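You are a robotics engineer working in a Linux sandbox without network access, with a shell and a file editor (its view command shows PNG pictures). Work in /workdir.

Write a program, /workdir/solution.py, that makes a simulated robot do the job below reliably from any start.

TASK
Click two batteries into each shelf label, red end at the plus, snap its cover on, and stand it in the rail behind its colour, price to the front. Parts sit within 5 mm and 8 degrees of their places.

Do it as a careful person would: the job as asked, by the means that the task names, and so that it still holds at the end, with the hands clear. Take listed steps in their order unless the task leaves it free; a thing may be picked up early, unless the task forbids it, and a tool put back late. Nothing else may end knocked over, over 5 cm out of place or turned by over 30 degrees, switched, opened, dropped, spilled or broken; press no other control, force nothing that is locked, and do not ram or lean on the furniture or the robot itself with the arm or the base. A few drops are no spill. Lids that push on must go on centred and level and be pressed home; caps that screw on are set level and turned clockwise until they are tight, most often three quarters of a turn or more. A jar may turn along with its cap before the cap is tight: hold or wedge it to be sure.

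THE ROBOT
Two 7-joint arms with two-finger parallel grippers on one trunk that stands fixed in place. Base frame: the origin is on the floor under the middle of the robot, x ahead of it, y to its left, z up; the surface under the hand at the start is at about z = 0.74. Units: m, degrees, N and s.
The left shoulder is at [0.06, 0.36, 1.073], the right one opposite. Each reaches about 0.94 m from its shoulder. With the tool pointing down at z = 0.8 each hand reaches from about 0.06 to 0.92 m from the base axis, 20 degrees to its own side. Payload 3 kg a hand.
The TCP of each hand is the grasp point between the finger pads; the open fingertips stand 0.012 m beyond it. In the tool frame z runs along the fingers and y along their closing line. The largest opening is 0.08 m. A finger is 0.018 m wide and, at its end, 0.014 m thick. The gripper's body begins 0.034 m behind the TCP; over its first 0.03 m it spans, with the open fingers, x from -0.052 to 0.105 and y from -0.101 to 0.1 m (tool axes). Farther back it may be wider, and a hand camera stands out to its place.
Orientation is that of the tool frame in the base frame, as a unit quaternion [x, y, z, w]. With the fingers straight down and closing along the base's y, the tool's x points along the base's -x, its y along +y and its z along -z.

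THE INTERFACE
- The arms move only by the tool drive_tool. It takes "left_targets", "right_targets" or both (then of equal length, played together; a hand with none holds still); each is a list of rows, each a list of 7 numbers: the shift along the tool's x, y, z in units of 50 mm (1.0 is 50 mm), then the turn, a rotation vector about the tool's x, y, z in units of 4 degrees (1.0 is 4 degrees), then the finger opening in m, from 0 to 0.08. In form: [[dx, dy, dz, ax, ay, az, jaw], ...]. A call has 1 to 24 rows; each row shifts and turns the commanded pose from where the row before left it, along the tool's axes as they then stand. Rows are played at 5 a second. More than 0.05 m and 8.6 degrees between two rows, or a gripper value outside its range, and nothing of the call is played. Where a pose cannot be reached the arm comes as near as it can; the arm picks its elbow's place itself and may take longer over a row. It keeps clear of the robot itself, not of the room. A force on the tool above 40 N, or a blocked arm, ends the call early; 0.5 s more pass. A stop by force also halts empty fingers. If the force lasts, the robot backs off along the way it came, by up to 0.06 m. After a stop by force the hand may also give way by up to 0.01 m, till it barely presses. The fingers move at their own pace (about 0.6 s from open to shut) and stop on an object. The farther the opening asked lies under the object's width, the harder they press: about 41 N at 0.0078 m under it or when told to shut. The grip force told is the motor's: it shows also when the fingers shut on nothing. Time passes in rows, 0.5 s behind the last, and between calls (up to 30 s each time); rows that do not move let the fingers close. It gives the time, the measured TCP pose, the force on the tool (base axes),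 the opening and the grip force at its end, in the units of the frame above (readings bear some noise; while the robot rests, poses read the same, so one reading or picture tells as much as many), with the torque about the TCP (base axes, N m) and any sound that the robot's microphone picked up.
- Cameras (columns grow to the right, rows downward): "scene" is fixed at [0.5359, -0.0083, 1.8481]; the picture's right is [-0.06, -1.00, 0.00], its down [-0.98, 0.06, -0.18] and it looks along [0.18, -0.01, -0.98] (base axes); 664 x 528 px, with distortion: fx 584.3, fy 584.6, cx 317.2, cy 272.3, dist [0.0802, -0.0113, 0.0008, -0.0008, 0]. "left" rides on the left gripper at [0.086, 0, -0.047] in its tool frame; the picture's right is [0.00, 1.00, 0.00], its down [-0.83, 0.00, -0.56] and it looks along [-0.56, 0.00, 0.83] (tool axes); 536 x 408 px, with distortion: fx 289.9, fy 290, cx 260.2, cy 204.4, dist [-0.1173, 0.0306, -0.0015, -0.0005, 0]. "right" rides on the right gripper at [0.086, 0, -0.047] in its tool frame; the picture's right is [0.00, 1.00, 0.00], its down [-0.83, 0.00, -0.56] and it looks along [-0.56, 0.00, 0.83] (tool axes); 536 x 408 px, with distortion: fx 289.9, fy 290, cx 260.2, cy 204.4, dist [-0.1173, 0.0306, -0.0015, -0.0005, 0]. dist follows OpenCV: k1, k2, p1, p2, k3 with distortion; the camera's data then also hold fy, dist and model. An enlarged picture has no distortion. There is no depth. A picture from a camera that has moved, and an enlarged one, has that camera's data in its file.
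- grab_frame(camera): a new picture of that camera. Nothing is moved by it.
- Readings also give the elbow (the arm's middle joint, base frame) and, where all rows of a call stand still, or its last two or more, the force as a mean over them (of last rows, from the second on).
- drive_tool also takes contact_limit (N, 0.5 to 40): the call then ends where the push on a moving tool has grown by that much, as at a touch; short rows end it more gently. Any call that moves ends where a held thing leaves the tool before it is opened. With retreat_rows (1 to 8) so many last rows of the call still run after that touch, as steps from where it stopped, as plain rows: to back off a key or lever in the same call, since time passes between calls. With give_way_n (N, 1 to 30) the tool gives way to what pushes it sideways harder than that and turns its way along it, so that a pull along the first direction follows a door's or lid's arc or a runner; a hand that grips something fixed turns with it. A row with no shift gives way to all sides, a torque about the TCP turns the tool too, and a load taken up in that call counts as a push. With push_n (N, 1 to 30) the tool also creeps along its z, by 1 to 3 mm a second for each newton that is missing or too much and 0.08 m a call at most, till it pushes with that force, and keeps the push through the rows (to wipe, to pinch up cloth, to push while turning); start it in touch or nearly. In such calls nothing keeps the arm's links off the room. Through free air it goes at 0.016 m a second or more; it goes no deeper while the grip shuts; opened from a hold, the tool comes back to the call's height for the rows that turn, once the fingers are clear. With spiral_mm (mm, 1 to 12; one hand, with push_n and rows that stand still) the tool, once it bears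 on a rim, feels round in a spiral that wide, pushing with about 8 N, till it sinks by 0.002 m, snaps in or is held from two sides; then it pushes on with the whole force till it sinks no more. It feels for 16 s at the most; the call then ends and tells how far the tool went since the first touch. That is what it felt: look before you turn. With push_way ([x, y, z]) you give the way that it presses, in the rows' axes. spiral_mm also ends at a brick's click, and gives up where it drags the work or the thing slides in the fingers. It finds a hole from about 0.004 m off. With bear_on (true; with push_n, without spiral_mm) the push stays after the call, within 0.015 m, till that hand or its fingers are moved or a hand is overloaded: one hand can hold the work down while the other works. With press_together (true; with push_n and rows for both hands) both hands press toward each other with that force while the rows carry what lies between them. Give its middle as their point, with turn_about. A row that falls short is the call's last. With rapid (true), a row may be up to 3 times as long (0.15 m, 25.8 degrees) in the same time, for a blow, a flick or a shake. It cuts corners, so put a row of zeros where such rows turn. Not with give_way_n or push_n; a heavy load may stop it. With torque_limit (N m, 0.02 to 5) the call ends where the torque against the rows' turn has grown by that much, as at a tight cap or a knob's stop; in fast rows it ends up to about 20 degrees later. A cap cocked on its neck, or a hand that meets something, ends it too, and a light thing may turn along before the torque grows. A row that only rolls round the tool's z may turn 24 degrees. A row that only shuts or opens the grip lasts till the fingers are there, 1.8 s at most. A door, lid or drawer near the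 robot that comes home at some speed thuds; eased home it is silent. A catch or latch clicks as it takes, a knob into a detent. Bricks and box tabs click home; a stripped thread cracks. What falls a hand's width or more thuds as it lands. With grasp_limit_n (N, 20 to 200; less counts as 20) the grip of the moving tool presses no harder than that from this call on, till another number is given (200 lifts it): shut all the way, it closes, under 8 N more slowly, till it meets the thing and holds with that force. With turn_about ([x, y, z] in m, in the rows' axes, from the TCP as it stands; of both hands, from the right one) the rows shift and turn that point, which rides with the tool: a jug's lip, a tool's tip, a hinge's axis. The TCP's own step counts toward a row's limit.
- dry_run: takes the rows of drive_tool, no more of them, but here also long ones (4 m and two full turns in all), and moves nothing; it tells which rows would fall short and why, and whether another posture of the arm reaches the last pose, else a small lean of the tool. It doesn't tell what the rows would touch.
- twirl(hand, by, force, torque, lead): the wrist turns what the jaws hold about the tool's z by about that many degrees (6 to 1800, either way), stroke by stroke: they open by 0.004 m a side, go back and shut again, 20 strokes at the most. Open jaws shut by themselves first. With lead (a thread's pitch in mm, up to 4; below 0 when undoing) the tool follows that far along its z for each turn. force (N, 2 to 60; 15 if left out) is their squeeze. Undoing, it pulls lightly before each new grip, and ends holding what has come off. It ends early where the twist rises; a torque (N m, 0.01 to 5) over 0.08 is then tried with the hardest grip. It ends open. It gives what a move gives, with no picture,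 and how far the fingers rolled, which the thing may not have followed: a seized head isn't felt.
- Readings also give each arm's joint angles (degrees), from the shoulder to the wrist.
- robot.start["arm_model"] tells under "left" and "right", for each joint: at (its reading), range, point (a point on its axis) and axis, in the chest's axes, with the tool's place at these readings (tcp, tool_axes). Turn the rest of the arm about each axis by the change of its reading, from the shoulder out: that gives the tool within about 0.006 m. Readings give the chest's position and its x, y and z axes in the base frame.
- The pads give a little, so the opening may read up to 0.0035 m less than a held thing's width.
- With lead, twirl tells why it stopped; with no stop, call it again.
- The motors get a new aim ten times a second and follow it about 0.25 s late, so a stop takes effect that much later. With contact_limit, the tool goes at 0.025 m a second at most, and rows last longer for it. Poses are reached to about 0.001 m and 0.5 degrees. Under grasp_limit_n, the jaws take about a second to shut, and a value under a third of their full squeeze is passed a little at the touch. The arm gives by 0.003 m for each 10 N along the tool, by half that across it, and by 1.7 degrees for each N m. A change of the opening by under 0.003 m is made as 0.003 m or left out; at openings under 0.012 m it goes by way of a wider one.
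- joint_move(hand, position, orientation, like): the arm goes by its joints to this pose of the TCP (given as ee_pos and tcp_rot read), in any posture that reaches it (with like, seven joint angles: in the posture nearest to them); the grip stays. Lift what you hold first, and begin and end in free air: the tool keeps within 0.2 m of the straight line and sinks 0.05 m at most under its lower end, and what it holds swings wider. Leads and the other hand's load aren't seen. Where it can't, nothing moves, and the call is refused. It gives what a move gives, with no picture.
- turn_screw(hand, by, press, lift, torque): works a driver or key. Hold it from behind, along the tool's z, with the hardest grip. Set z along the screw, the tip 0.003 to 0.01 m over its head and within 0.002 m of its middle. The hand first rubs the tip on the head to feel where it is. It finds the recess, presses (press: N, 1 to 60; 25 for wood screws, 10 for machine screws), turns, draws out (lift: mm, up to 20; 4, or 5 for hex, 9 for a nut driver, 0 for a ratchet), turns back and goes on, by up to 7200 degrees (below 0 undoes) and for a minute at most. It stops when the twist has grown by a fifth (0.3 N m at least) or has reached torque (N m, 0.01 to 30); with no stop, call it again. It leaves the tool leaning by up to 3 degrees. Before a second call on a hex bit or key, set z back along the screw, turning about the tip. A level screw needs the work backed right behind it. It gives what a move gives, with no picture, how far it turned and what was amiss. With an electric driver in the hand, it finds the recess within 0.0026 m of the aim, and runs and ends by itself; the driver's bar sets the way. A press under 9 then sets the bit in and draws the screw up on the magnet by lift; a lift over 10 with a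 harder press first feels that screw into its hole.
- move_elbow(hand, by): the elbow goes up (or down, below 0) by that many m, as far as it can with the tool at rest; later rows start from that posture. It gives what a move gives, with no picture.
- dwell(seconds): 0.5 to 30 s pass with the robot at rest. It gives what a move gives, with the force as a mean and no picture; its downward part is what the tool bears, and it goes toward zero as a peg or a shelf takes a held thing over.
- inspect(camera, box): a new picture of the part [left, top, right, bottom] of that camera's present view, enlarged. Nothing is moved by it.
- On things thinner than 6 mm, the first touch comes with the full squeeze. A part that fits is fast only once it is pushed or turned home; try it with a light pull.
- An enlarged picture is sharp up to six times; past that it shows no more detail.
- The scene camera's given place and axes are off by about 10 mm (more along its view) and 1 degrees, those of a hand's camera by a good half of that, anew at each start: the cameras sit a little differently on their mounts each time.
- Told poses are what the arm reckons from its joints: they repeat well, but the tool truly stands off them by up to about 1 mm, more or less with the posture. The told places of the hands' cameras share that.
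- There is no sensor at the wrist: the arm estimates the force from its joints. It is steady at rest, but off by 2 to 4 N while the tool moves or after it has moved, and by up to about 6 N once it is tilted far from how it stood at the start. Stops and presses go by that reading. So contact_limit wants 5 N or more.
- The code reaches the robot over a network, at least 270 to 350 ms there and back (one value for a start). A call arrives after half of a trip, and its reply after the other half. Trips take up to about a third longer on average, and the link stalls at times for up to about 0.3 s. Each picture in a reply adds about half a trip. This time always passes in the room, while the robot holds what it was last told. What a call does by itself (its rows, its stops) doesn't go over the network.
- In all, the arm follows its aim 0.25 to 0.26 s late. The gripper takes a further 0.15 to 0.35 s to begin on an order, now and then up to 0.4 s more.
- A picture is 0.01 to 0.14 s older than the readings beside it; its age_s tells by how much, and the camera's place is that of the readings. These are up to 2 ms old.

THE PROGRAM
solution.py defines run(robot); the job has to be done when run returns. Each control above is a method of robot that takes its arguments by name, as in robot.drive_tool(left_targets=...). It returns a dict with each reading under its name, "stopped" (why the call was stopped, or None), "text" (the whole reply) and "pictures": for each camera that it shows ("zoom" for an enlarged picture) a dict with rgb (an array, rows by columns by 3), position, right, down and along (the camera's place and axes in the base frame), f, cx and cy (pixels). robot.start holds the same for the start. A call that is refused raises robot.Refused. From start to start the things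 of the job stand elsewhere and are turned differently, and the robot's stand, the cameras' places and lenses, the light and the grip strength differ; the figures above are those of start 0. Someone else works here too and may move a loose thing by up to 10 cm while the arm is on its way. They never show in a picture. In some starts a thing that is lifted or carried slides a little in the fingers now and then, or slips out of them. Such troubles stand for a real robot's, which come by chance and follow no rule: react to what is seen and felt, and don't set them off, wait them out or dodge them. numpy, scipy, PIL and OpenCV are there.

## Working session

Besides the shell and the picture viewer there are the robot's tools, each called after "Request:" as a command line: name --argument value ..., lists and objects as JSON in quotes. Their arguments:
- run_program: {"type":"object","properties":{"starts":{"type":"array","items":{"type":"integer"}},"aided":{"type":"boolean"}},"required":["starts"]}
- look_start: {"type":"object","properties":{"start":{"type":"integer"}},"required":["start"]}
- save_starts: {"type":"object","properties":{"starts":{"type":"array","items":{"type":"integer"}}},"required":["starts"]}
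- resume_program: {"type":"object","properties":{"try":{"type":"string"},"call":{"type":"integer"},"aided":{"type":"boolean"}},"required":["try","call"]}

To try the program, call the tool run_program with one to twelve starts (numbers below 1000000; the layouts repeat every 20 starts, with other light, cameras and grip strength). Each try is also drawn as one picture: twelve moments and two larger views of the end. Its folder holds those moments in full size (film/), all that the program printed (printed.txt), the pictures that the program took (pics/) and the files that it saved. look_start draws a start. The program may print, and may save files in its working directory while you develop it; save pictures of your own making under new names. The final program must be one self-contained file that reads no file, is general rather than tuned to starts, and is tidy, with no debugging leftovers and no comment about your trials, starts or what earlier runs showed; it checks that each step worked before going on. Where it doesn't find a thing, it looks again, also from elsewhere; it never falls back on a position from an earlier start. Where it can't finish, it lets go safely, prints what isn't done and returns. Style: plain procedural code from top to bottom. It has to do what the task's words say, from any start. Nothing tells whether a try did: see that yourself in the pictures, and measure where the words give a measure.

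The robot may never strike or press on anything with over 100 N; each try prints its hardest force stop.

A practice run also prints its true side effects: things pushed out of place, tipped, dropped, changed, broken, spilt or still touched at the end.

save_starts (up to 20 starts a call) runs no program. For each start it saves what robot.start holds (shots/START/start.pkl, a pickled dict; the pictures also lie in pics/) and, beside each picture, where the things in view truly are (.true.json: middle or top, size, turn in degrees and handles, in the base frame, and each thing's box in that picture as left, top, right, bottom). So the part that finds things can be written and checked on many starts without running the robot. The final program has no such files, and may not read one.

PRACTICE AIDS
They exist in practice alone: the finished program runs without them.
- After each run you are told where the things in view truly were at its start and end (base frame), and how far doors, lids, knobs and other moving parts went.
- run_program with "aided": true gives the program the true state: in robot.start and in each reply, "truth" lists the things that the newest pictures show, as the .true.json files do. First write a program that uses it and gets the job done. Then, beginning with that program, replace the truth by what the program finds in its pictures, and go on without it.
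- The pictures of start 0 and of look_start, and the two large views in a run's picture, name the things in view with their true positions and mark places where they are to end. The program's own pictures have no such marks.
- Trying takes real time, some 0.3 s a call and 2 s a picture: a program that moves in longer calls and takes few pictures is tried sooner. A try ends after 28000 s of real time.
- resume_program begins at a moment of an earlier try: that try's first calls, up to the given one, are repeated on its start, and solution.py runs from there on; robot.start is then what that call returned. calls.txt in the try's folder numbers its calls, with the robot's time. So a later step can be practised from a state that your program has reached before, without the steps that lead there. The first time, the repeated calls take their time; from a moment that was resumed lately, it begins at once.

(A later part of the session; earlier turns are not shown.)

```bash
cd /workdir; ls; ls dev dev/src; wc -l dev/src/*; cat dev/build.sh; cat dev/hooks.py; cat dev/lg.sh; cat dev/ed.py
```

```text
__pycache__
dev
m1.png
m2.png
pics
runs
shots
solution.py
start0
tab.py
dev:
base.py
build.sh
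c13.npy
col.py
ed.py
g1.py
g2.py
g3.py
g4.py
geo.py
hooks.py
kin.py
last.sh
lg.sh
lib.py
mont.py
mount13.npy
sol_012.py
src
src_019
t1.py
t10.py
t11.py
t12.py
t13.py
t14.py
t15.py
t16.py
t17.py
t18.py
t19.py
t2.py
t20.py
t3.py
t4.py
t5.py
t6.py
t7.py
t8.py
t9.py

dev/src:
00_head.py
10_models.py
20_vision.py
30_motion.py
40_scene.py
50_steps.py
  169 dev/src/00_head.py
  126 dev/src/10_models.py
  200 dev/src/20_vision.py
  127 dev/src/30_motion.py
  302 dev/src/40_scene.py
  435 dev/src/50_steps.py
 1359 total
#!/bin/sh
cd /workdir
if [ "$1" = final ]; then cat dev/src/*.py > solution.py; else cat dev/src/*.py dev/hooks.py > solution.py; fi
python3 -m py_compile solution.py && wc -l solution.py


# ================================================================ DEV HOOKS
import warnings as _w; _w.simplefilter('ignore')
import pickle as _pk, time as _tm, traceback as _tb
np.set_printoptions(precision=1, suppress=True, linewidth=200)
_D = Record(n=0, truth=[], t=0, pic=None, calls=0, sounds=[])
def _six(T): return np.r_[T[:3,3]*1000, Rotation.from_matrix(T[:3,:3]).as_euler('ZYX', degrees=True)]
_logf = open('log.txt', 'w')
def _log(*a):
    print('[%d %.0fs]' % (_D.calls, _D.t), *a, file=_logf, flush=True)
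class _Robot:
    def __init__(s, r): s._r = r; s.start = r.start; s.Refused = r.Refused
    def __getattr__(s, k):
        f = getattr(s._r, k)
        def g(**kw):
            r = f(**kw); _D.calls += 1; _D.t = r.get('time', _D.t)
            if r.get('pictures'): _D.truth = r.get('truth', []); _D.pic = r['pictures']
            extra = [l[:260] for l in r['text'].split('\n') if l and not l.startswith(('left', 'right', 'chest', 'time', 'stops so'))]
            if k != 'grab_frame' and (extra or r.get('stopped') or k != 'drive_tool'): _log('  *', k, [x for x in kw if 'targets' in x], r.get('stopped'), extra)
            return r
        return g
_TN = {'battery': 'battery', 'cover': 'battery cover'}
def _vs(thing):
    if thing.pose is None: return 'none'
    name = _TN.get(thing.name, 'shelf label' if 'label' in thing.name else 'label rail')
    c = carry(thing.pose, (0, 0, 0.007 if thing.name == 'cover' else 0))
    if name == 'shelf label': c = carry(thing.pose, (0, 0, 0.0075))
    if name == 'label rail': c = carry(thing.pose, (POCKET_X, {'pink': -0.095, 'yellow': 0, 'teal': 0.095}[thing.tone], 0.001))
    ts = [t for t in _D.truth if t['name'] == name]
    if not ts: return str(_six(thing.pose))
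    t = min(ts, key=lambda t: norm(np.array(t['centre']) - c))
    return '%s err %s trueyaw %s tilt %s' % (_six(thing.pose), (c - t['centre']) * 1000, t['yaw'], t['tilt'])
def _wrap(name, after=None, before=None):
    f = globals()[name]
    def g(*a, **k):
        if before: before(*a, **k)
        r = f(*a, **k)
        if after: after(r, *a, **k)
        return r
    globals()[name] = g
def _look(view, hand, *a):
    _D.n += 1
    _pk.dump(dict(pic=list(_D.pic.values())[0], tool=view.tool, mount=hand.mount, gains=hand.gains, width=hand.width, truth=_D.truth, top=S.board_top, board=getattr(S, 'board', None),
                  hand=hand.name, call=_D.calls, hold=hand.hold if hand.load else None, things=[(t.name, t.pose) for t in known_things()]), open('v%03d.pkl' % _D.n, 'wb'))
    _log('look', _D.n, hand.name, 'q', hand.joints.round())
_wrap('look', _look)
_fits = []
_wrap('fit', lambda r, *a, **k: _fits.append(round(float(r[1]), 2)))
_wrap('pick_up', lambda r, *a: _log('  way', r.hand.name, 'margin %.2f' % r.margin, 'grasp', _six(r.grasp.pose), 'seat', _six(r.seat)))
_wrap('sight', lambda r, v, t: _log('  sight', t.name, _vs(t), _fits[-5:]), lambda *a: _fits.clear())
_wrap('check_load', lambda r, h, v: _log('  load', h.load.name, 'change', _six(h.hold @ inv(_D.hold)), _vs(h.load), _fits[-4:], 'w', h.width), lambda h, v: (_fits.clear(), setattr(_D, 'hold', h.hold)))
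_wrap('feel_to', lambda r, h, g, *a, **k: _log('  feel short %.1f' % (r * 1000), 'off', _six(inv(g) @ h.pose), 'F', h.push))
_wrap('take', lambda r, h, t, *a: _log('  closed', h.name, t.name, h.width))
_wrap('calibrate', lambda r, h, v: _log('calibrated', h.name, _six(h.mount), 'level %.1f' % (h.level * 1000), _fits[-15:]))
_wrap('read_scene', lambda r, v: _log('scene board', (S.board * 1000).round().tolist(), *['\n      %s %s' % (t.name, _six(t.pose)[:4]) for t in known_things()]) if all(h.level for h in S.hands) else _log('scene', len(known_things())))
_wrap('drive', lambda r, h, *a, **k: _log('     press z %.1f F %.1f' % (h.pose[2, 3] * 1000, h.push)) if getattr(_D, 'press', 0) else None)
_wrap('press_home', lambda r, *a: setattr(_D, 'press', 0), lambda *a: setattr(_D, 'press', 1))
for _n in ('add_battery', 'add_cover', 'take_by_the_head', 'lay_out', 'slide_clear', 'stand_in_rail', 'recover', 'survey', 'check_standing'):
    _wrap(_n, None, lambda *a, _n=_n: _log('==', _n, getattr(a[0], 'name', '') if a else ''))
_wrap('fit', lambda r, *a, **k: setattr(_D, 'fit', r[0]))
_wrap('check_standing', lambda r, l: _log('  stands', _vs(l), 'rel', _six(inv(standing_pose(l)) @ _D.fit), _fits[-1:]))
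_wrap('pass_on', None, lambda *a: _log('  pass', a[1].name, '->', a[2].name))
_wrap('take', None, lambda h, t, *a: _log('  take', _vs(t), _fits[-3:]) if S.left.load or S.right.load else None)
_init = Setback.__init__
def _sb(s, *a):
    _init(s, *a); _log('!! SETBACK', *a, _fits[-6:])
Setback.__init__ = _sb
_run = run
def run(robot):
    t = _tm.process_time()
    try: _run(_Robot(robot))
    except Exception:
        _log(_tb.format_exc()); print(_tb.format_exc())
    print('calls', _D.calls, 'looks', _D.n, 'time', _D.t, 'cpu %.0f' % (_tm.process_time() - t))
#!/bin/sh
# lg.sh run from to : compact log between call numbers
awk -v a=${2:-0} -v b=${3:-99999} '/^\[[0-9]+ /{n=substr($1,2)+0} n>=a && n<=b' /workdir/runs/$1/log.txt | grep -v "inspect\|press z\|feel short -\?0\.\|  way \|closed" | sed 's/  */ /g; s/\[ /[/g; s/ \]/]/g; s/ q \[.*//' | cut -c1-${W:-170}
def sub(p,*pairs):
    p='/workdir/dev/'+p; s=open(p).read()
    for a,b in zip(pairs[::2],pairs[1::2]):
        assert s.count(a)==1,(p,s.count(a),a); s=s.replace(a,b)
    open(p,'w').write(s)
def cut(p,start,end,new):
    p='/workdir/dev/'+p; s=open(p).read(); a=s.index(start); b=s.index(end,a+1) if end else len(s)
    open(p,'w').write(s[:a]+new+s[b:])
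```

```bash
cd /workdir/dev/src; cat 00_head.py 10_models.py
```

```text
"""Put batteries and covers on three shelf labels and stand them in the rail.

Parts are found by fitting small edge models to the hand cameras' pictures.
A label is laid where both arms reach it; the left hand brings its batteries
and the right hand its cover. The left hand then passes it to the right hand,
which stands it in the pocket behind the tag of its colour.

Lengths are in metres, angles in degrees, and poses are 4 x 4 matrices.
"""
from itertools import permutations, product

import cv2
import numpy as np
from numpy.linalg import inv, norm
from scipy.optimize import least_squares
from scipy.spatial.transform import Rotation

COLOURS = ("pink", "yellow", "teal")
TONES = COLOURS + ("red", "blue", "grey", "slate", "green")

# A label's frame lies in the middle of its price face: x runs to the bare
# tongue, y to the plus marks and z out of the battery side.
PLATE = (0.076, 0.059, 0.008)
BAYS = (-0.0185, 0.0025)
COVER = (0.0537, 0.0586, 0.014)
COVER_X = -0.008
BATTERY_LENGTH = 0.044
BATTERY_RADIUS = 0.00525
RED_FROM = 0.0092         # from the middle of a battery to its red end
BATTERY_REST = 0.0058     # a battery lies this far over its seat before it clicks
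COVER_REST = 0.0015       # the same for a cover
CRADLE_AXIS = 0.0132      # heights over the board
TAG_HEIGHT = 0.0125
POCKET_DEPTH = 0.015
POCKET_X = 0.026          # from the middle of a tag to the middle of its pocket
POCKET_PITCH = 0.095
BOARD_THICKNESS = 0.008
TABLE_TOP = 0.74          # a first guess
FINGERTIP = 0.012         # from the TCP to the end of the fingers
GAPE = 0.008              # the fingers open this much wider than what they take
RELEASE = 0.005           # and this much to let it go
SQUEEZE = 20              # newtons; the cover's walls are thin
FOUND = 0.65              # the share of a model's edges that has to show in a picture
ROUNDS = 16               # how often the scene is looked at anew before giving up


class Record:
    """A bundle of named values."""

    def __init__(self, **fields):
        self.__dict__.update(fields)


class Setback(Exception):
    """A step did not work out; the scene has to be looked at again."""


S = Record()              # the robot, its hands and what is known of the scene


# ------------------------------------------------------------------ geometry

def frame(x=0.0, y=0.0, z=0.0, yaw=0.0, pitch=0.0, roll=0.0):
    pose = np.eye(4)
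    pose[:3, :3] = Rotation.from_euler("ZYX", [yaw, pitch, roll], degrees=True).as_matrix()
    pose[:3, 3] = x, y, z
    return pose


def pointing(x=0.0, y=0.0, z=0.0, spin=0.0, lean=0.0):
    """A tool pose with the fingers down; a lean lowers the camera, which is at -x for no spin."""
    return frame(x, y, z, yaw=spin, pitch=180 - lean)


def nudge(step):
    """The pose of a shift and a rotation vector (radians)."""
    pose = np.eye(4)
    pose[:3, :3] = cv2.Rodrigues(np.array(step[3:], float))[0]
    pose[:3, 3] = step[:3]
    return pose


def difference(first, second):
    """The step that leads from one pose to another, in the axes of the first."""
    between = inv(first) @ second
    return np.r_[between[:3, 3], Rotation.from_matrix(between[:3, :3]).as_rotvec()]


def alike(first, second, shift, turn):
    step = difference(first, second)
    return norm(step[:3]) < shift and np.degrees(norm(step[3:])) < turn


def carry(pose, points):
    return np.asarray(points) @ pose[:3, :3].T + pose[:3, 3]


def unit(vectors):
    return vectors / np.maximum(norm(vectors, axis=-1, keepdims=True), 1e-12)


def wrap(angle):
    return (angle + 180.0) % 360.0 - 180.0


def heading(vector):
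    return np.degrees(np.arctan2(vector[1], vector[0]))


def gap(first, second):
    """How far apart two poses are, seen from above."""
    return norm(first[:2, 3] - second[:2, 3])


def box(xs, ys, zs):
    """A box as its pose and half sizes."""
    spans = np.array([xs, ys, zs], float)
    return frame(*spans.mean(axis=1)), np.abs(spans[:, 1] - spans[:, 0]) / 2


def moved(boxes, pose):
    return [(pose @ place, half) for place, half in boxes]


def grown(boxes, margin):
    return [(place, half + margin) for place, half in boxes]


def clearance(boxes, others):
    """The narrowest gap between two sets of boxes; below 0 they overlap."""
    places = np.array([place for place, _ in others])
    halves = np.array([half for _, half in others])
    narrowest = np.inf
    for place, half in boxes:
        offsets = places[:, :3, 3] - place[:3, 3]
        turns = np.abs(place[:3, :3].T @ places[:, :3, :3])
        mine = np.abs(offsets @ place[:3, :3]) - half - np.einsum("nij,nj->ni", turns, halves)
        theirs = np.abs(np.einsum("ni,nij->nj", offsets, places[:, :3, :3])) - halves - half @ turns
        narrowest = min(narrowest, np.c_[mine, theirs].max(axis=1).min())
    return narrowest


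def hidden(points, eye, boxes):
    """Which points have one of the boxes between them and the eye."""
    result = np.zeros(len(points), bool)
    for place, half in boxes:
        start = (points - place[:3, 3]) @ place[:3, :3]
        ray = (eye - points) @ place[:3, :3] + 1e-12
        near, far = (-half - start) / ray, (half - start) / ray
        enter = np.maximum(np.minimum(near, far).max(axis=1), 0.0)
        result |= enter < np.minimum(np.maximum(near, far).min(axis=1), 1.0)
    return result


def finger_boxes(opening):
    boxes = []
    for side in (-1, 1):
        for half_x, ys, zs in ((0.009, (0.0, 0.014), (-0.007, FINGERTIP)),
                               (0.0095, (0.008, 0.021), (-0.015, -0.007)),
                               (0.0105, (0.012, 0.026), (-0.040, -0.015))):
            boxes.append(box((-half_x, half_x), side * (opening / 2 + np.array(ys)), zs))
    return boxes


def palm_boxes():
    return [box((-0.025, 0.025), (-0.101, 0.101), (-0.09, -0.034)),
            box((-0.052, 0.105), (-0.025, 0.025), (-0.08, -0.034))]


# -------------------------------------------------------------------- models
# A model has boxes, which hide things, and points along its edges. An edge
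# point shows when its "front" face looks at the camera and its "back" face
# looks away; its tone then lies on the inner side of the edge only.

EDGE = np.dtype([(name, float, 3) for name in ("point", "along", "out", "front", "back")]
                + [("tone", int), ("rounding", float), ("play", float)])


def edge(start, end, out, front, back, tone):
    start, end = np.array(start, float), np.array(end, float)
    count = max(1, int(norm(end - start) / 0.0025))
    points = np.zeros(count, EDGE)
    points["point"] = start + np.outer(np.arange(1, count + 1) / (count + 1), end - start)
    points["along"], points["out"] = unit(end - start), unit(np.array(out, float))
    points["front"], points["back"], points["tone"] = front, back, TONES.index(tone)
    return points


def rectangle(xs, ys):
    return np.array([(xs[0], ys[0]), (xs[1], ys[0]), (xs[1], ys[1]), (xs[0], ys[1])])


def prism(outline, low, high, tone):
    """The edges of a convex solid of one tone; its outline runs anticlockwise."""
    following = np.roll(outline, -1, axis=0)
    sides = unit(np.cross(np.c_[following - outline, np.zeros(len(outline))], (0, 0, 1)))
    up = np.array([0.0, 0.0, 1.0])
    edges = []
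    for a, b, side, next_side in zip(outline, following, sides, np.roll(sides, -1, axis=0)):
        for start, end, other in (((*a, high), (*b, high), up), ((*a, low), (*b, low), -up),
                                  ((*b, low), (*b, high), next_side)):
            edges += [edge(start, end, side + other, side, other, tone),
                      edge(start, end, side + other, other, side, tone)]
    return Record(edges=np.concatenate(edges), boxes=[])


def patch(xs, ys, z, tone, facing=1, hole=False):
    """A printed rectangle of this tone, or a hole in a face of this tone."""
    outline = rectangle(xs, ys)
    normal = np.array([0, 0, facing])
    edges = [edge((*a, z), (*b, z), np.cross((*(b - a), 0), (0, 0, -1 if hole else 1)),
                  normal, -normal, tone)
             for a, b in zip(outline, np.roll(outline, -1, axis=0))]
    return Record(edges=np.concatenate(edges), boxes=[])


def placed(model, pose):
    edges = model.edges.copy()
    edges["point"] = carry(pose, edges["point"])
    for name in ("along", "out", "front", "back"):
        edges[name] = edges[name] @ pose[:3, :3].T
    return Record(edges=edges, boxes=moved(model.boxes, pose))


def joined(models, boxes=()):
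    return Record(edges=np.concatenate([model.edges for model in models]),
                  boxes=[each for model in models for each in model.boxes] + list(boxes))


def slab(size, tone, rounding):
    x, y, top = size[0] / 2 - rounding, size[1] / 2 - rounding, size[2] - rounding
    model = prism(rectangle((-x, x), (-y, y)), rounding, top, tone)
    model.edges["rounding"] = rounding
    model.boxes = grown([box((-x, x), (-y, y), (rounding, top))], 0.6 * rounding)
    return model


def cover_model():
    return slab(COVER, "grey", 0.0005)


def cover_top_model():
    """A lying cover is known by its top; its sides take the tint of what it lies on."""
    x, y = COVER[0] / 2, COVER[1] / 2
    return joined([patch((-x, x), (-y, y), COVER[2], "slate")], cover_model().boxes)


def battery_model():
    """The frame lies in the battery's middle, with x towards the red end."""
    angles = np.radians(np.arange(0, 360, 18))
    ring = 0.985 * BATTERY_RADIUS * np.c_[np.cos(angles), np.sin(angles)]
    end = BATTERY_LENGTH / 2 - 0.0005     # the ends are chamfered
    core = [box((-0.0035, 0.0035), (-0.0035, 0.0035), (0.0002 - end, end - 0.0002))]
    return placed(joined([prism(ring, -end, RED_FROM, "blue"), prism(ring, RED_FROM, end, "red")],
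                         core + moved(core, frame(yaw=45))), frame(pitch=90))


def battery_seat(bay):
    return frame(BAYS[bay], 0, PLATE[2] + BATTERY_RADIUS, yaw=90)


def cover_seat():
    return frame(COVER_X, 0, PLATE[2])


def label_model(colour, filled=(), covered=False):
    top = PLATE[2]
    parts = [slab(PLATE, colour, 0.0015),
             patch((-0.033, 0.021), (-0.0246, 0.0246), 0, colour, facing=-1, hole=True)]
    if covered:
        cover = placed(cover_model(), cover_seat())
        cover.edges["play"] = 0.0004
        return joined(parts + [cover])
    ribs = [box((-0.0325, 0.0165), (side * 0.023, side * 0.027), (top, 0.015))
            for side in (-1, 1)]
    for bay, x in enumerate(BAYS):
        ribs += [box((x + side * 0.0055, x + side * 0.009), (y - 0.003, y + 0.003), (top, 0.0145))
                 for side in (-1, 1) for y in (-0.0155, 0.0155)]
        if bay in filled:
            parts.append(placed(battery_model(), battery_seat(bay)))
        else:
            strip = (x - 0.004, x + 0.004)
            parts += [patch(strip, (-0.021, 0.021), top, colour, hole=True),
                      patch(strip, (0.008, 0.021), top, "red")]
    return joined(parts, grown(ribs, 0.0004))


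def tag_model(colour):
    """The frame lies in the middle of a rail's tag, with x towards its pocket."""
    xs, ys = (-0.010, 0.010), (-0.032, 0.032)
    rail = [box((-0.014, 0.066), (-0.055, 0.055), (-TAG_HEIGHT, -0.001)),
            box((POCKET_X - 0.009, POCKET_X + 0.009), (-0.036, 0.036), (-0.001, POCKET_DEPTH))]
    return joined([patch(xs, ys, 0, colour), patch(xs, ys, 0, "grey", hole=True)], rail)
```

```bash
cd /workdir/dev/src; cat 20_vision.py
```

```text
# -------------------------------------------------------------------- vision

def ramp(values, low, high):
    return np.clip((values - low) / (high - low), 0.0, 1.0)


def tone_maps(rgb):
    """For each pixel, how well it fits each of TONES, from 0 to 1."""
    hue = cv2.cvtColor(rgb, cv2.COLOR_RGB2HSV)[..., 0]
    peak = rgb.max(axis=2) + 6
    strength = (peak - 6 - rgb.min(axis=2)) / peak
    greenness = (rgb[..., 1] - (rgb[..., 0] + rgb[..., 2]) / 2) / peak
    warmth = (rgb[..., 0] - rgb[..., 2]) / peak

    def band(middle, half, weakest):
        inside = 1 - ramp(np.abs(wrap(hue - middle)), half - 3, half + 3)
        return inside * ramp(strength, weakest - 0.05, weakest + 0.05)

    grey = (1 - ramp(greenness, 0.08, 0.14)) * (1 - ramp(strength, 0.25, 0.35))
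    slate = grey * (1 - ramp(greenness, 0.025, 0.065)) * (1 - ramp(warmth, -0.03, 0.05))
    red = band(3, 15, 0.47)
    return np.dstack([band(327, 34, 0.22) * (1 - red), band(55, 15, 0.44), band(189, 16, 0.34),
                      red, band(228, 22, 0.40), grey, slate,
                      band(138, 35, 0.13) * ramp(greenness, 0.08, 0.14)])


def white_balance(rgb):
    """Channel gains that give the green board its usual tint, if it is in view."""
    smooth = cv2.GaussianBlur(rgb.astype(np.float32), (0, 0), 1.5)
    board = smooth[tone_maps(smooth)[..., TONES.index("green")] > 0.8]
    if len(board) < 2000:
        return np.ones(3, np.float32)
    tint = np.median(board, axis=0)
    return (np.array([0.735, 1.0, 0.87]) * tint[1] / tint).astype(np.float32)


def camera_pose(picture):
    pose = frame(*picture["position"])
    axes = np.array([picture["right"], picture["down"], picture["along"]]).T
    pose[:3, :3] = Rotation.from_matrix(axes).as_matrix()
    return pose


def make_view(picture, camera, gains, blockers=()):
    rgb = cv2.GaussianBlur(picture["rgb"].astype(np.float32), (0, 0), 0.8) * gains
    return Record(rgb=rgb, tones=tone_maps(rgb), camera=camera, blockers=list(blockers),
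                  f=picture["f"], centre=np.array([picture["cx"], picture["cy"]]),
                  dist=np.array(picture.get("dist", (0, 0))[:2]))


def project(view, points):
    local = (points - view.camera[:3, 3]) @ view.camera[:3, :3]
    flat = local[..., :2] / np.maximum(local[..., 2:], 1e-4)
    spread = np.minimum((flat ** 2).sum(axis=-1, keepdims=True), 2.0)
    return flat * (1 + view.dist[0] * spread + view.dist[1] * spread ** 2) * view.f + view.centre


def in_picture(view, pixels, margin=0):
    size = np.array(view.rgb.shape[1::-1])
    return ((pixels >= margin) & (pixels <= size - 1 - margin)).all(axis=-1)


def tones_at(view, pixels, tone=slice(None)):
    columns = np.clip(np.rint(pixels[..., 0]), 0, view.rgb.shape[1] - 1).astype(int)
    rows = np.clip(np.rint(pixels[..., 1]), 0, view.rgb.shape[0] - 1).astype(int)
    return view.tones[rows, columns, tone]


def top_view(view, xs, ys, z):
    """The tone maps on a level grid; what the camera does not see is zero."""
    points = np.stack(np.meshgrid(xs, ys, [z], indexing="ij"), axis=-1).reshape(-1, 3)
    pixels = project(view, points)
    seen = in_picture(view, pixels)
    seen[seen] = ~hidden(points[seen], view.camera[:3, 3], view.blockers)
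    return (tones_at(view, pixels) * seen[:, None]).reshape(len(xs), len(ys), -1)


def showing_edges(camera, blockers, model, pose):
    """The edge points that show, with their outward directions across the line of sight."""
    eye = carry(inv(pose), camera[:3, 3])
    sight = eye - model.edges["point"]
    edges = model.edges[((sight * model.edges["front"]).sum(axis=1) > 0)
                        & ((sight * model.edges["back"]).sum(axis=1) < 0)]
    across = unit(np.cross(eye - edges["point"], edges["along"]))
    across *= np.sign((across * edges["out"]).sum(axis=1, keepdims=True))
    edges["point"] += across * edges["rounding"][:, None]
    seen = ~hidden(edges["point"], eye, model.boxes + moved(blockers, inv(pose)))
    return edges[seen], across[seen] @ pose[:3, :3].T


def match_edges(view, model, pose, reach):
    """Look for each edge point in the picture, up to reach from where it should be."""
    edges, across = showing_edges(view.camera, view.blockers, model, pose)
    points = carry(pose, edges["point"])
    pixels = project(view, points)
    inside = in_picture(view, pixels, 6)
    edges, across, points, pixels = edges[inside], across[inside], points[inside], pixels[inside]
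    if len(edges) < 8:
        return None
    normals = unit(across @ view.camera[:3, :2])
    scale = view.f / np.median((points - view.camera[:3, 3]) @ view.camera[:3, 2])
    width, span = int(np.clip(0.001 * scale, 3, 7)), int(max(2, reach * scale))

    steps = np.arange(-span - width, span + width) + 0.5
    line = pixels[:, None] + steps[None, :, None] * normals[:, None]
    sums = np.cumsum(np.pad(tones_at(view, line, edges["tone"][:, None]), ((0, 0), (1, 0))), axis=1)
    contrast = (2 * sums[:, width:-width] - sums[:, :-2 * width] - sums[:, 2 * width:]) / width
    best = (contrast * (1 - 0.3 * np.linspace(-1, 1, 2 * span + 1) ** 2)).argmax(axis=1)
    found = contrast[np.arange(len(best)), best] > 0.3

    # The edge lies where the colour is halfway between those of its two sides.
    offsets = (best - span).astype(float)
    for _ in range(2):
        line = pixels[:, None] + (offsets[:, None] + np.linspace(-width, width, 13))[..., None] * normals[:, None]
        colours = cv2.remap(view.rgb, line.astype(np.float32), None, cv2.INTER_LINEAR,
                            borderMode=cv2.BORDER_REPLICATE)
        inner, outer = colours[:, :3].mean(axis=1), colours[:, -3:].mean(axis=1)
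        share = ((colours.mean(axis=1) - outer) * (inner - outer)).sum(axis=1)
        share /= ((inner - outer) ** 2).sum(axis=1) + 1e-6
        offsets += np.clip((share - 0.5) * 2 * width * 13 / 12, -width / 3, width / 3)
    return Record(points=edges["point"], normals=normals, found=found,
                  pixels=pixels + offsets[:, None] * normals,
                  noise=np.maximum(0.6, (0.00025 + edges["play"]) * scale))


def misfit(view, match, pose):
    """How far each matched point lies from its edge, in units of the noise."""
    errors = project(view, carry(pose, match.points)) - match.pixels
    return (errors * match.normals).sum(axis=1) / match.noise


def softened(errors):
    """Errors for a least squares fit in which outliers count little."""
    return np.sign(errors) * np.sqrt(np.log1p(errors ** 2))


def fit(view, model, guess, shifts, turns, reach=0.004):
    """Fit a model near a guess that is sure to within these shifts and turns (its own axes).

    Returns the pose and the share of its edge points that agree with the picture.
    """
    spread = np.maximum(np.r_[shifts, np.radians(turns)], 1e-6)
    step = np.zeros(6)
    for reach_now in (reach, reach / 2, 0.0015, 0.001):
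        match = match_edges(view, model, guess @ nudge(step * spread), reach_now)
        if match is None or match.found.sum() < 8:
            return guess, 0.0
        slack = max(1.0, reach_now / 0.0015)

        def errors(trial):
            off = misfit(view, match, guess @ nudge(trial * spread))[match.found]
            return np.r_[0.5 * softened(off / slack), trial]

        step = least_squares(errors, step, method="lm", xtol=1e-4, ftol=1e-4).x
    pose = guess @ nudge(step * spread)
    return pose, agreement(view, model, pose)


def surest(fits):
    """Of several poses, each with its share, the one that agrees best."""
    return max(fits, key=lambda found: found[1], default=(None, 0.0))


def agreement(view, model, pose, spared=0.5):
    """The share of edge points that are where they should be; some may be out of sight."""
    match = match_edges(view, model, pose, 0.001)
    if match is None:
        return 0.0
    good = match.found & (np.abs(misfit(view, match, pose)) < 2.5)
    return good.sum() / max(len(good), len(showing_edges(view.camera, [], model, pose)[0]) * (1 - spared))


def search(view, thing, rest, middle, radius):
    """The two best poses of a thing that lies near middle as rest says, turned any of its ways."""
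    cell, margin = 0.0015, 50
    reach = int(radius / cell)
    grid = cell * np.arange(-reach - margin, reach + margin + 1)
    eye, level = view.camera[:3, 3], S.board_top + 0.008
    tones = cv2.GaussianBlur(top_view(view, middle[0] + grid, middle[1] + grid, level), (0, 0), 0.8)
    windows = np.lib.stride_tricks.sliding_window_view(tones, (2 * reach + 1,) * 2, axis=(0, 1))
    yaws = np.arange(-thing.turn, thing.turn, 6)
    scores = np.zeros((len(yaws), 2 * reach + 1, 2 * reach + 1))
    for score, yaw in zip(scores, yaws):
        pose = frame(*middle[:2], S.board_top, yaw) @ rest
        edges, across = showing_edges(view.camera, [], thing.model, pose)
        for sign in (1, -1):
            rays = carry(pose, edges["point"]) - sign * 0.0022 * across - eye
            spots = eye[:2] + rays[:, :2] * (level - eye[2]) / rays[:, 2:] - middle[:2]
            cells = np.clip(np.rint(spots / cell).astype(int) + margin, 0, 2 * margin)
            score += sign * windows[cells[:, 0], cells[:, 1], edges["tone"]].mean(axis=0)
    poses = []
    while len(poses) < 2 and scores.max() > 0.25:
        turn, row, column = np.unravel_index(scores.argmax(), scores.shape)
        poses.append(frame(middle[0] + (row - reach) * cell, middle[1] + (column - reach) * cell,
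                           S.board_top, yaws[turn]) @ rest)
        similar = np.abs(wrap(yaws - yaws[turn])) < 25
        scores[similar, max(0, row - 8):row + 9, max(0, column - 8):column + 9] = 0
    return poses
```

```bash
cd /workdir/dev/src; cat 30_motion.py 40_scene.py
```

```text
# -------------------------------------------------------------------- motion

def note(reply):
    """Keep the readings of a reply, and tell whether its call was stopped."""
    for hand in S.hands:
        hand.pose = frame(*reply[hand.name + "_ee_pos"])
        hand.pose[:3, :3] = Rotation.from_quat(reply[hand.name + "_tcp_rot"]).as_matrix()
        hand.width = reply[hand.name + "_gripper_width"]
        hand.push = reply[hand.name + "_wrist_force"][2]
        hand.joints = np.array(reply[hand.name + "_joint angles"])
    heard = [line for line in reply.get("text", "").splitlines() if "heard" in line]
    S.snapped |= any("snap" in line for line in heard)
    S.popped |= any("pop" in line for line in heard)
    return bool(reply.get("stopped"))


def bearing(hand, pose):
    """A tool's lean (a level rotation vector), its spin, and the wrist's twist from its middle."""
    axis = np.cross((0, 0, -1), pose[:3, 2])
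    lean = unit(axis) * np.arctan2(norm(axis), -pose[2, 2])
    middle = heading(pose[:3, 3] - hand.shoulder) - 45 * hand.side
    twist = wrap(heading(-cv2.Rodrigues(-lean)[0] @ pose[:3, 0]) - middle)
    return lean, middle + twist, twist


def ease(hand, pose):
    """How easily the arm takes a pose: 1 and more is comfortable, below 0 is out of reach."""
    stretch = norm(carry(pose, (0, 0, -0.21)) - hand.shoulder)
    return min((0.805 - stretch) / 0.04, (150 - abs(bearing(hand, pose)[2])) / 25)


def rows_between(hand, start, goal, stride):
    """Rows along a straight line, turning the way that stays inside the wrist's range."""
    first, last = (np.r_[pose[:3, 3], lean, spin] for pose in (start, goal)
                   for lean, spin, _ in [bearing(hand, pose)])
    span = last - first
    count = int(max(norm(span[:3]) / stride, (np.degrees(norm(span[3:6])) + abs(span[6])) / 8)) + 1
    poses = [nudge(each[:6]) @ pointing(spin=each[6]) for each in np.linspace(first, last, count + 1)]
    steps = [difference(*pair) for pair in zip(poses, poses[1:])]
    return [np.r_[step[:3] / 0.05, np.degrees(step[3:]) / 4, hand.opening].tolist() for step in steps]


def drive(hand, goals, stride=0.04, rest=False, **options):
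    """Go through these poses, and tell whether the arm was stopped on the way.

    The rows start from the measured pose, so each call takes out the error of the last.
    """
    rows = []
    for start, goal in zip([hand.pose] + goals, goals):
        if not alike(start, goal, 1e-6, 1e-3):
            rows += rows_between(hand, start, goal, stride)
    rows += [[0, 0, 0, 0, 0, 0, hand.opening]] * (2 if rest else 0)
    hand.parked = False
    for first in range(0, len(rows), 24):
        if note(S.robot.drive_tool(**{hand.name + "_targets": rows[first:first + 24]}, **options)):
            return True
    return False


def check_grips():
    for hand in S.hands:
        if hand.load and hand.width < hand.span - 0.005:
            thing, hand.load = hand.load, None
            raise Setback(f"the {thing.name} has slipped out of the {hand.name} hand")


def move(hand, *goals, stride=0.04, rest=False):
    stopped = drive(hand, list(goals), stride, rest)
    check_grips()
    if stopped:
        raise Setback(f"the {hand.name} arm was stopped on its way")
    if not alike(hand.pose, goals[-1], 0.015, 6):
        raise Setback(f"the {hand.name} arm did not get where it should")


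def raised(pose, height):
    """A pose lifted to at least this height over the board."""
    return frame(z=max(0.0, S.board_top + height - pose[2, 3])) @ pose


def travel(hand, goal):
    """Go to a pose over the lying things, and over upright labels near the way."""
    way = np.linspace(hand.pose[:2, 3], goal[:2, 3], 20)
    high = any(norm(way - label.pose[:2, 3], axis=1).min() < 0.11
               for label in S.labels if upright(label) and label is not hand.load)
    height = 0.11 if high else 0.067
    move(hand, raised(hand.pose, height), raised(goal, height), goal,
         stride=0.025 if hand.load else 0.045, rest=True)


def feel_to(hand, goal, way=(0, 0, -1), distance=0.025):
    """Close in on a pose along this way, gently; tells how far short a touch has ended it."""
    way = np.array(way, float)
    before = frame(*-distance * way) @ goal
    for _ in range(3):
        if not alike(hand.pose, before, 0.0015, 0.8):
            move(hand, before, stride=0.02)
    for short, stride in ((0.008, 0.005), (0.002, 0.0025), (0.0, 0.0025)):
        if drive(hand, [frame(*-short * way) @ goal], stride, contact_limit=8):
            break
    check_grips()
    return (goal[:3, 3] - hand.pose[:3, 3]) @ way


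def grip(hand, opening):
    hand.opening = min(opening, 0.08)
    note(S.robot.drive_tool(**{hand.name + "_targets": [[0, 0, 0, 0, 0, 0, hand.opening]]},
                            grasp_limit_n=SQUEEZE))


def park(hand):
    """Take a hand out of the way, and its arm back to an ordinary posture."""
    if hand.parked:
        return
    goal = pointing(0.42, 0.43 * hand.side, S.board_top + 0.24)
    move(hand, raised(hand.pose, 0.135), goal)
    if np.abs(hand.joints - hand.first_joints)[[2, 4]].max() > 30:
        note(S.robot.joint_move(hand=hand.name, position=goal[:3, 3].tolist(),
                                orientation=Rotation.from_matrix(goal[:3, :3]).as_quat().tolist(),
                                like=hand.first_joints.tolist()))
    hand.parked = True


def make_room_for(hand):
    park(S.left if hand is S.right else S.right)



# --------------------------------------------------------------------- scene
# A thing has a pose, a model, the ways it can lie on the board ("rests"), how
# far it can be turned either way, and the ways to take it ("grasps").

FACE_UP = frame(z=PLATE[2] + COVER[2], roll=180)


def grasps_at(tips, width, offsets, cost=0.0):
    """Ways to close the fingers along y with their tips at this pose; the plainest cost least."""
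    return [Record(width=width, cost=cost + 12 * abs(offset) + abs(lean) / 50,
                   pose=tips @ pointing(offset, 0, 0.00015 * abs(lean), spin, lean) @ frame(z=-FINGERTIP))
            for lean in (0, 20, -20) for offset in {sign * each for each in offsets for sign in (1, -1)}
            for spin in (0, 180)]


def new_battery(pose=None):
    grasps = (grasps_at(frame(z=-0.0024), 2 * BATTERY_RADIUS, (0, 0.008, 0.015, 0.022))
              + grasps_at(frame(z=-0.0024, yaw=90), BATTERY_LENGTH + 0.001, (0, 0.0055), 0.5))
    return Record(name="battery", tone="blue", pose=pose, model=battery_model(), turn=180,
                  rests=[frame(z=CRADLE_AXIS), frame(z=BATTERY_RADIUS)], grasps=grasps)


def new_cover(pose=None):
    grasps = (grasps_at(frame(z=0.0032), COVER[1], (0, 0.012, 0.022))
              + grasps_at(frame(z=0.0032, yaw=90), COVER[0], (0, 0.012, 0.022), 0.1))
    return Record(name="cover", tone="slate", pose=pose, model=cover_top_model(), turn=90,
                  rests=[frame()], grasps=grasps)


def new_label(colour):
    tag = Record(name=f"{colour} tag", tone=colour, pose=None, model=tag_model(colour), turn=48,
                 rests=[frame(z=TAG_HEIGHT)])
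    label = Record(name=f"{colour} label", tone=colour, pose=None, turn=180, tag=tag, done=False)
    return equip(label, [], False)


def equip(label, filled, covered):
    """Note which parts a label has; its looks, rests and grasps follow from that."""
    label.filled, label.covered = filled, covered
    label.model = label_model(label.tone, filled, covered)
    label.rests = [frame(), FACE_UP] if covered else [frame()]
    tips = ([frame(0.003, 0, 0.0052), frame(z=0.009, roll=180)] if covered
            else [frame(0.003, 0, 0.0023)])
    label.grasps = [grasp for each in tips for grasp in grasps_at(each, PLATE[1], (0, 0.015, 0.027))]
    return label


def standing_pose(label):
    return label.tag.pose @ frame(POCKET_X - PLATE[2] / 2, 0, PLATE[0] / 2 - 0.0005, pitch=90)


def upright(label):
    return label.pose is not None and label.pose[2, 0] < -0.8


def face_up(pose):
    return pose[2, 2] < 0


def known_things():
    things = S.labels + [label.tag for label in S.labels] + S.batteries + S.covers
    return [thing for thing in things if thing.pose is not None]


def bulk(thing):
    return moved(thing.model.boxes, thing.pose)


def obstacles(*ignored):
    return S.cradles + [each for thing in known_things() if thing not in ignored for each in bulk(thing)]


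def plain_view(picture):
    """The view of a picture, with the camera where the picture says it is."""
    return make_view(picture, camera_pose(picture), white_balance(picture["rgb"]))


def look(hand, *things):
    """A view from a hand's camera; it is enlarged round the given things, if there are any."""
    if hand.load:
        hand.load.pose = hand.pose @ hand.hold
    camera = hand.pose @ hand.mount
    if things:
        points = np.vstack([carry(thing.pose, thing.model.edges["point"]) for thing in things])
        pixels = project(Record(**{**vars(hand.whole), "camera": camera}), points)
        size = np.array(hand.whole.rgb.shape[1::-1])
        low = np.clip(pixels.min(axis=0) - 35, 0, size - 100)
        high = np.clip(pixels.max(axis=0) + 35, low + 100, size)
        reply = S.robot.inspect(camera=hand.name, box=[int(each) for each in (*low, *high)])
        picture = reply["pictures"]["zoom"]
    else:
        picture = S.robot.grab_frame(camera=hand.name)["pictures"][hand.name]
    if hand.gains is None:
        hand.gains = white_balance(picture["rgb"])
    view = make_view(picture, camera, hand.gains,
                     grown(moved(finger_boxes(hand.width), hand.pose), 0.0015))
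    view.hand, view.tool = hand, hand.pose
    return view


def past(view, boxes):
    """The same view, knowing that these boxes hide what is behind them."""
    return Record(**{**vars(view), "blockers": view.blockers + grown(boxes, 0.001)})


def inside_board(pose):
    """How far a pose is from the nearest edge of the board; below 0 it is outside."""
    return min(*(pose[:2, 3] - S.board[:, 0]), *(S.board[:, 1] - pose[:2, 3]))


def measure(view, thing, guess):
    """Fit a thing near a guess. It is taken to lie flat, unless it clearly does not."""
    pose, share = fit(view, thing.model, guess, (0.01, 0.01, 0.006),
                      (0 if thing.name == "battery" else 6, 6, 8))
    ground = S.board_top - BOARD_THICKNESS * (inside_board(pose) < 0)
    rest = min(thing.rests, key=lambda each: abs(ground + each[2, 3] - pose[2, 3])
               + (face_up(each) != face_up(pose)))
    eye = view.camera[:3, 3]
    spot = eye + (pose[:3, 3] - eye) * (eye[2] - ground - rest[2, 3]) / (eye[2] - pose[2, 3])
    lying = fit(view, thing.model, frame(*spot[:2], ground, heading(pose[:3, 0])) @ rest,
                (0.005, 0.005, 0), (0, 0, 5), 0.002)
    return surest([lying, (pose, 0.84 * share)])


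def locate(view, thing, middle, radius):
    """The best pose of a thing that lies near middle, turned any way, and its agreement."""
    return surest(measure(view, thing, pose) for rest in thing.rests
                  for pose in search(view, thing, rest, middle, radius))


def sight(view, thing):
    """Measure a thing that should be about where it was seen last."""
    view = past(view, [each for other in known_things() if other is not thing
                       and gap(other.pose, thing.pose) < 0.1 for each in bulk(other)])
    pose, share = measure(view, thing, thing.pose)
    if share < 0.85:
        other = locate(view, thing, thing.pose[:3, 3], 0.03)
        pose, share = other if other[1] > share + 0.05 else (pose, share)
    if share < FOUND:
        raise Setback(f"the {thing.name} is not where it was")
    thing.pose = pose


def find_board(views):
    """The board's outline, from the largest green area in these views."""
    xs, ys = np.arange(0.2, 1.1, 0.005), np.arange(-0.95, 0.95, 0.005)
    green = np.max([top_view(view, xs, ys, S.board_top)[..., TONES.index("green")]
                    for view in views], axis=0)
    mask = cv2.morphologyEx((green > 0.6).astype(np.uint8), cv2.MORPH_OPEN, np.ones((3, 3)))
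    count, regions = cv2.connectedComponents(cv2.dilate(mask, np.ones((21, 21))))
    if count < 2:
        raise Setback("the board is not in sight")
    rows, columns = np.nonzero(mask & (regions == np.bincount(regions[mask > 0]).argmax()))
    S.board = np.array([np.percentile(xs[rows], (0.3, 99.7)), np.percentile(ys[columns], (0.2, 99.8))])


def blobs(view, tone, width):
    """The middles of patches of a tone that are at least this wide, on and round the board."""
    cell, own = 0.002, view.camera[1, 3]
    xs = np.arange(S.board[0, 0] - 0.04, S.board[0, 1] + 0.05, cell)
    ys = np.arange(own - 0.24, own + 0.24, cell)
    mask = top_view(view, xs, ys, S.board_top + 0.01)[..., TONES.index(tone)] > 0.5
    mask = cv2.morphologyEx(np.pad(mask, 4).astype(np.uint8), cv2.MORPH_CLOSE, np.ones((3, 3)))
    depth = cv2.GaussianBlur(cv2.distanceTransform(mask, cv2.DIST_L2, 3), (0, 0), 1.0)[4:-4, 4:-4].copy()
    middles = []
    while depth.max() * cell > width / 2 and len(middles) < 16:
        row, column = np.unravel_index(depth.argmax(), depth.shape)
        middles.append(np.array([xs[row], ys[column]]))
        cv2.circle(depth, (int(column), int(row)), int((0.02 + width) / cell), 0, -1)
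    return [middle for middle in middles if abs(middle[1] - own) < 0.2]


def detect(views, thing, width, radius, taken=()):
    """The poses at which such a thing shows, away from the taken boxes; the surest comes first."""
    found = []
    for view in views:
        for middle in blobs(view, thing.tone, width):
            spot = [(frame(*middle, S.board_top + 0.01), np.full(3, 0.004))]
            if not (taken and clearance(spot, taken) < 0) and not any(
                    share > 0.85 and norm(pose[:2, 3] - middle) < radius for pose, share in found):
                found.append(locate(view, thing, middle, radius))
    poses = []
    for pose, share in sorted(found, key=lambda each: -each[1]):
        if share > FOUND and all(gap(pose, other) > width + 0.005 for other in poses):
            poses.append(pose)
    return poses


def read_rail(views):
    """Find the rail by its row of tags; the labels that stand in it go with it.

    The order of the colours is settled once all three have shown in one picture.
    """
    tags = [(view, label, pose) for view in views for label in S.labels
            for pose in detect([view], label.tag, 0.008, 0.03)]
    fits = []
    for order in S.orders:
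        slots = {colour: frame(y=POCKET_PITCH * (index - 1)) for index, colour in enumerate(order)}
        rail = Record(name="rail", rests=[frame(z=TAG_HEIGHT)],
                      model=joined([placed(tag_model(colour), slots[colour]) for colour in order]))
        for view, label, pose in tags:
            pose = measure(view, rail, pose @ inv(slots[label.tone]))[0]
            fits.append((pose, agreement(view, rail.model, pose, spared=0), order, slots))
    if surest(fits)[1] < 0.3:
        raise Setback("the rail is not in sight")
    pose, share, order, slots = surest(fits)
    if share > 0.75:
        S.orders = [order]
    for label in S.labels:
        label.tag.pose = pose @ slots[label.tone]
        if label.done:
            label.pose = standing_pose(label)


def find_label(views, label):
    """Find a lying label; one that does not show with its cover may have lost it."""
    for covered in (True, False) if label.covered else (False,):
        for pose in detect(views, equip(new_label(label.tone), label.filled, covered), 0.008, 0.04):
            equip(label, label.filled, covered)
            return pose
    return None


def read_scene(views):
    """Find the rail, the labels and the loose parts in the views of a survey."""
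    read_rail(views)
    for label in S.labels:
        if not label.done:
            label.pose = find_label(views, label)
    S.batteries, S.covers = [], []
    bare = [label for label in S.labels if not label.covered]
    covers = detect(views, new_cover(), 0.03, 0.025, obstacles(*bare))
    seated = [label.pose @ battery_seat(bay) for label in bare if label.pose is not None
              for bay in label.filled]
    batteries = [pose for pose in detect(views, new_battery(), 0.004, 0.02)
                 if not any(gap(pose, seat) < 0.008 and pose[:3, 0] @ seat[:3, 0] > 0.9 for seat in seated)]
    S.covers = [new_cover(pose) for pose in covers[:len(bare)]]
    S.batteries = [new_battery(pose) for pose in batteries[:sum(2 - len(label.filled) for label in bare)]]


def calibrate(hand, views):
    """Find how the camera sits on the hand, from pictures of a label taken from several sides."""
    for label in S.labels:
        label.pose = find_label(views, label)
    labels = [label for label in S.labels if label.pose is not None]
    if not labels:
        raise Setback("no label is in sight")
    label = min(labels, key=lambda each: norm(each.pose[:3, 3] - hand.shoulder))
    way = label.pose[:3, 3] - hand.shoulder
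    outward = frame(*label.pose[:2, 3], S.board_top, yaw=heading(way),
                    pitch=np.interp(norm(way[:2]), (0.5, 0.78), (14, -16)))
    make_room_for(hand)
    sightings = []
    for aside, distance, spin, lean in ((0.07, 0.13, 0, 0), (-0.07, 0.13, 0, 0), (0, 0.085, 0, -18),
                                        (0, 0.09, 0, 18), (0, 0.07, 80, 0), (0, 0.07, -80, 0)):
        travel(hand, outward @ frame(pitch=-lean) @ pointing(0, aside, distance, spin))
        view = look(hand, label)
        pose, share = surest(fit(view, label.model, guess, (0.01,) * 3, (2, 2, 8))
                             for guess in search(view, label, frame(), label.pose[:3, 3], 0.03))
        if share < FOUND:
            raise Setback(f"the {label.name} is not where it was")
        sightings.append((view, match_edges(view, label.model, pose, 0.001)))

    def errors(steps):
        off = [steps[:3] / 0.02, steps[3:6] / 0.05]
        for view, match in sightings:
            view.camera = view.tool @ hand.mount @ nudge(steps[:6])
            off.append(softened(misfit(view, match, pose @ nudge(steps[6:]))[match.found]))
        return np.concatenate(off)

    steps = least_squares(errors, np.zeros(12), x_scale=0.001).x
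    errors(steps)
    label.pose = pose @ nudge(steps[6:])
    if min(agreement(view, label.model, label.pose) for view, _ in sightings) < 0.45:
        raise Setback(f"the {label.name} has moved between two pictures")
    hand.mount = hand.mount @ nudge(steps[:6])
    hand.level = label.pose[2, 3] + BOARD_THICKNESS * (inside_board(label.pose) < 0)
    S.board_top = np.mean([each.level for each in S.hands if each.level])
    for view in views:
        view.camera = view.tool @ view.hand.mount


def survey(round_number):
    """Look along the whole board from above; each round has other places to look from."""
    if S.board is None:
        find_board([plain_view(S.robot.grab_frame(camera=name)["pictures"][name])
                    for name in ("scene", "left", "right")])
    back, aside, spin = ((0.10, 0.0, 0), (0.06, 0.04, 15), (0.13, -0.04, -15))[round_number % 3]
    x, y = S.board.mean(axis=1)
    views = []
    for hand, offset in ((S.left, 0.34), (S.left, 0.11), (S.right, -0.11), (S.right, -0.36)):
        make_room_for(hand)
        hand.opening = 0.08
        travel(hand, pointing(x - back, y + offset + aside, S.board_top + 0.2, spin))
        views.append(look(hand))
    find_board(views)
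    for hand in (S.right, S.left):
        if hand.level is None:
            calibrate(hand, views)
    read_scene(views)
```

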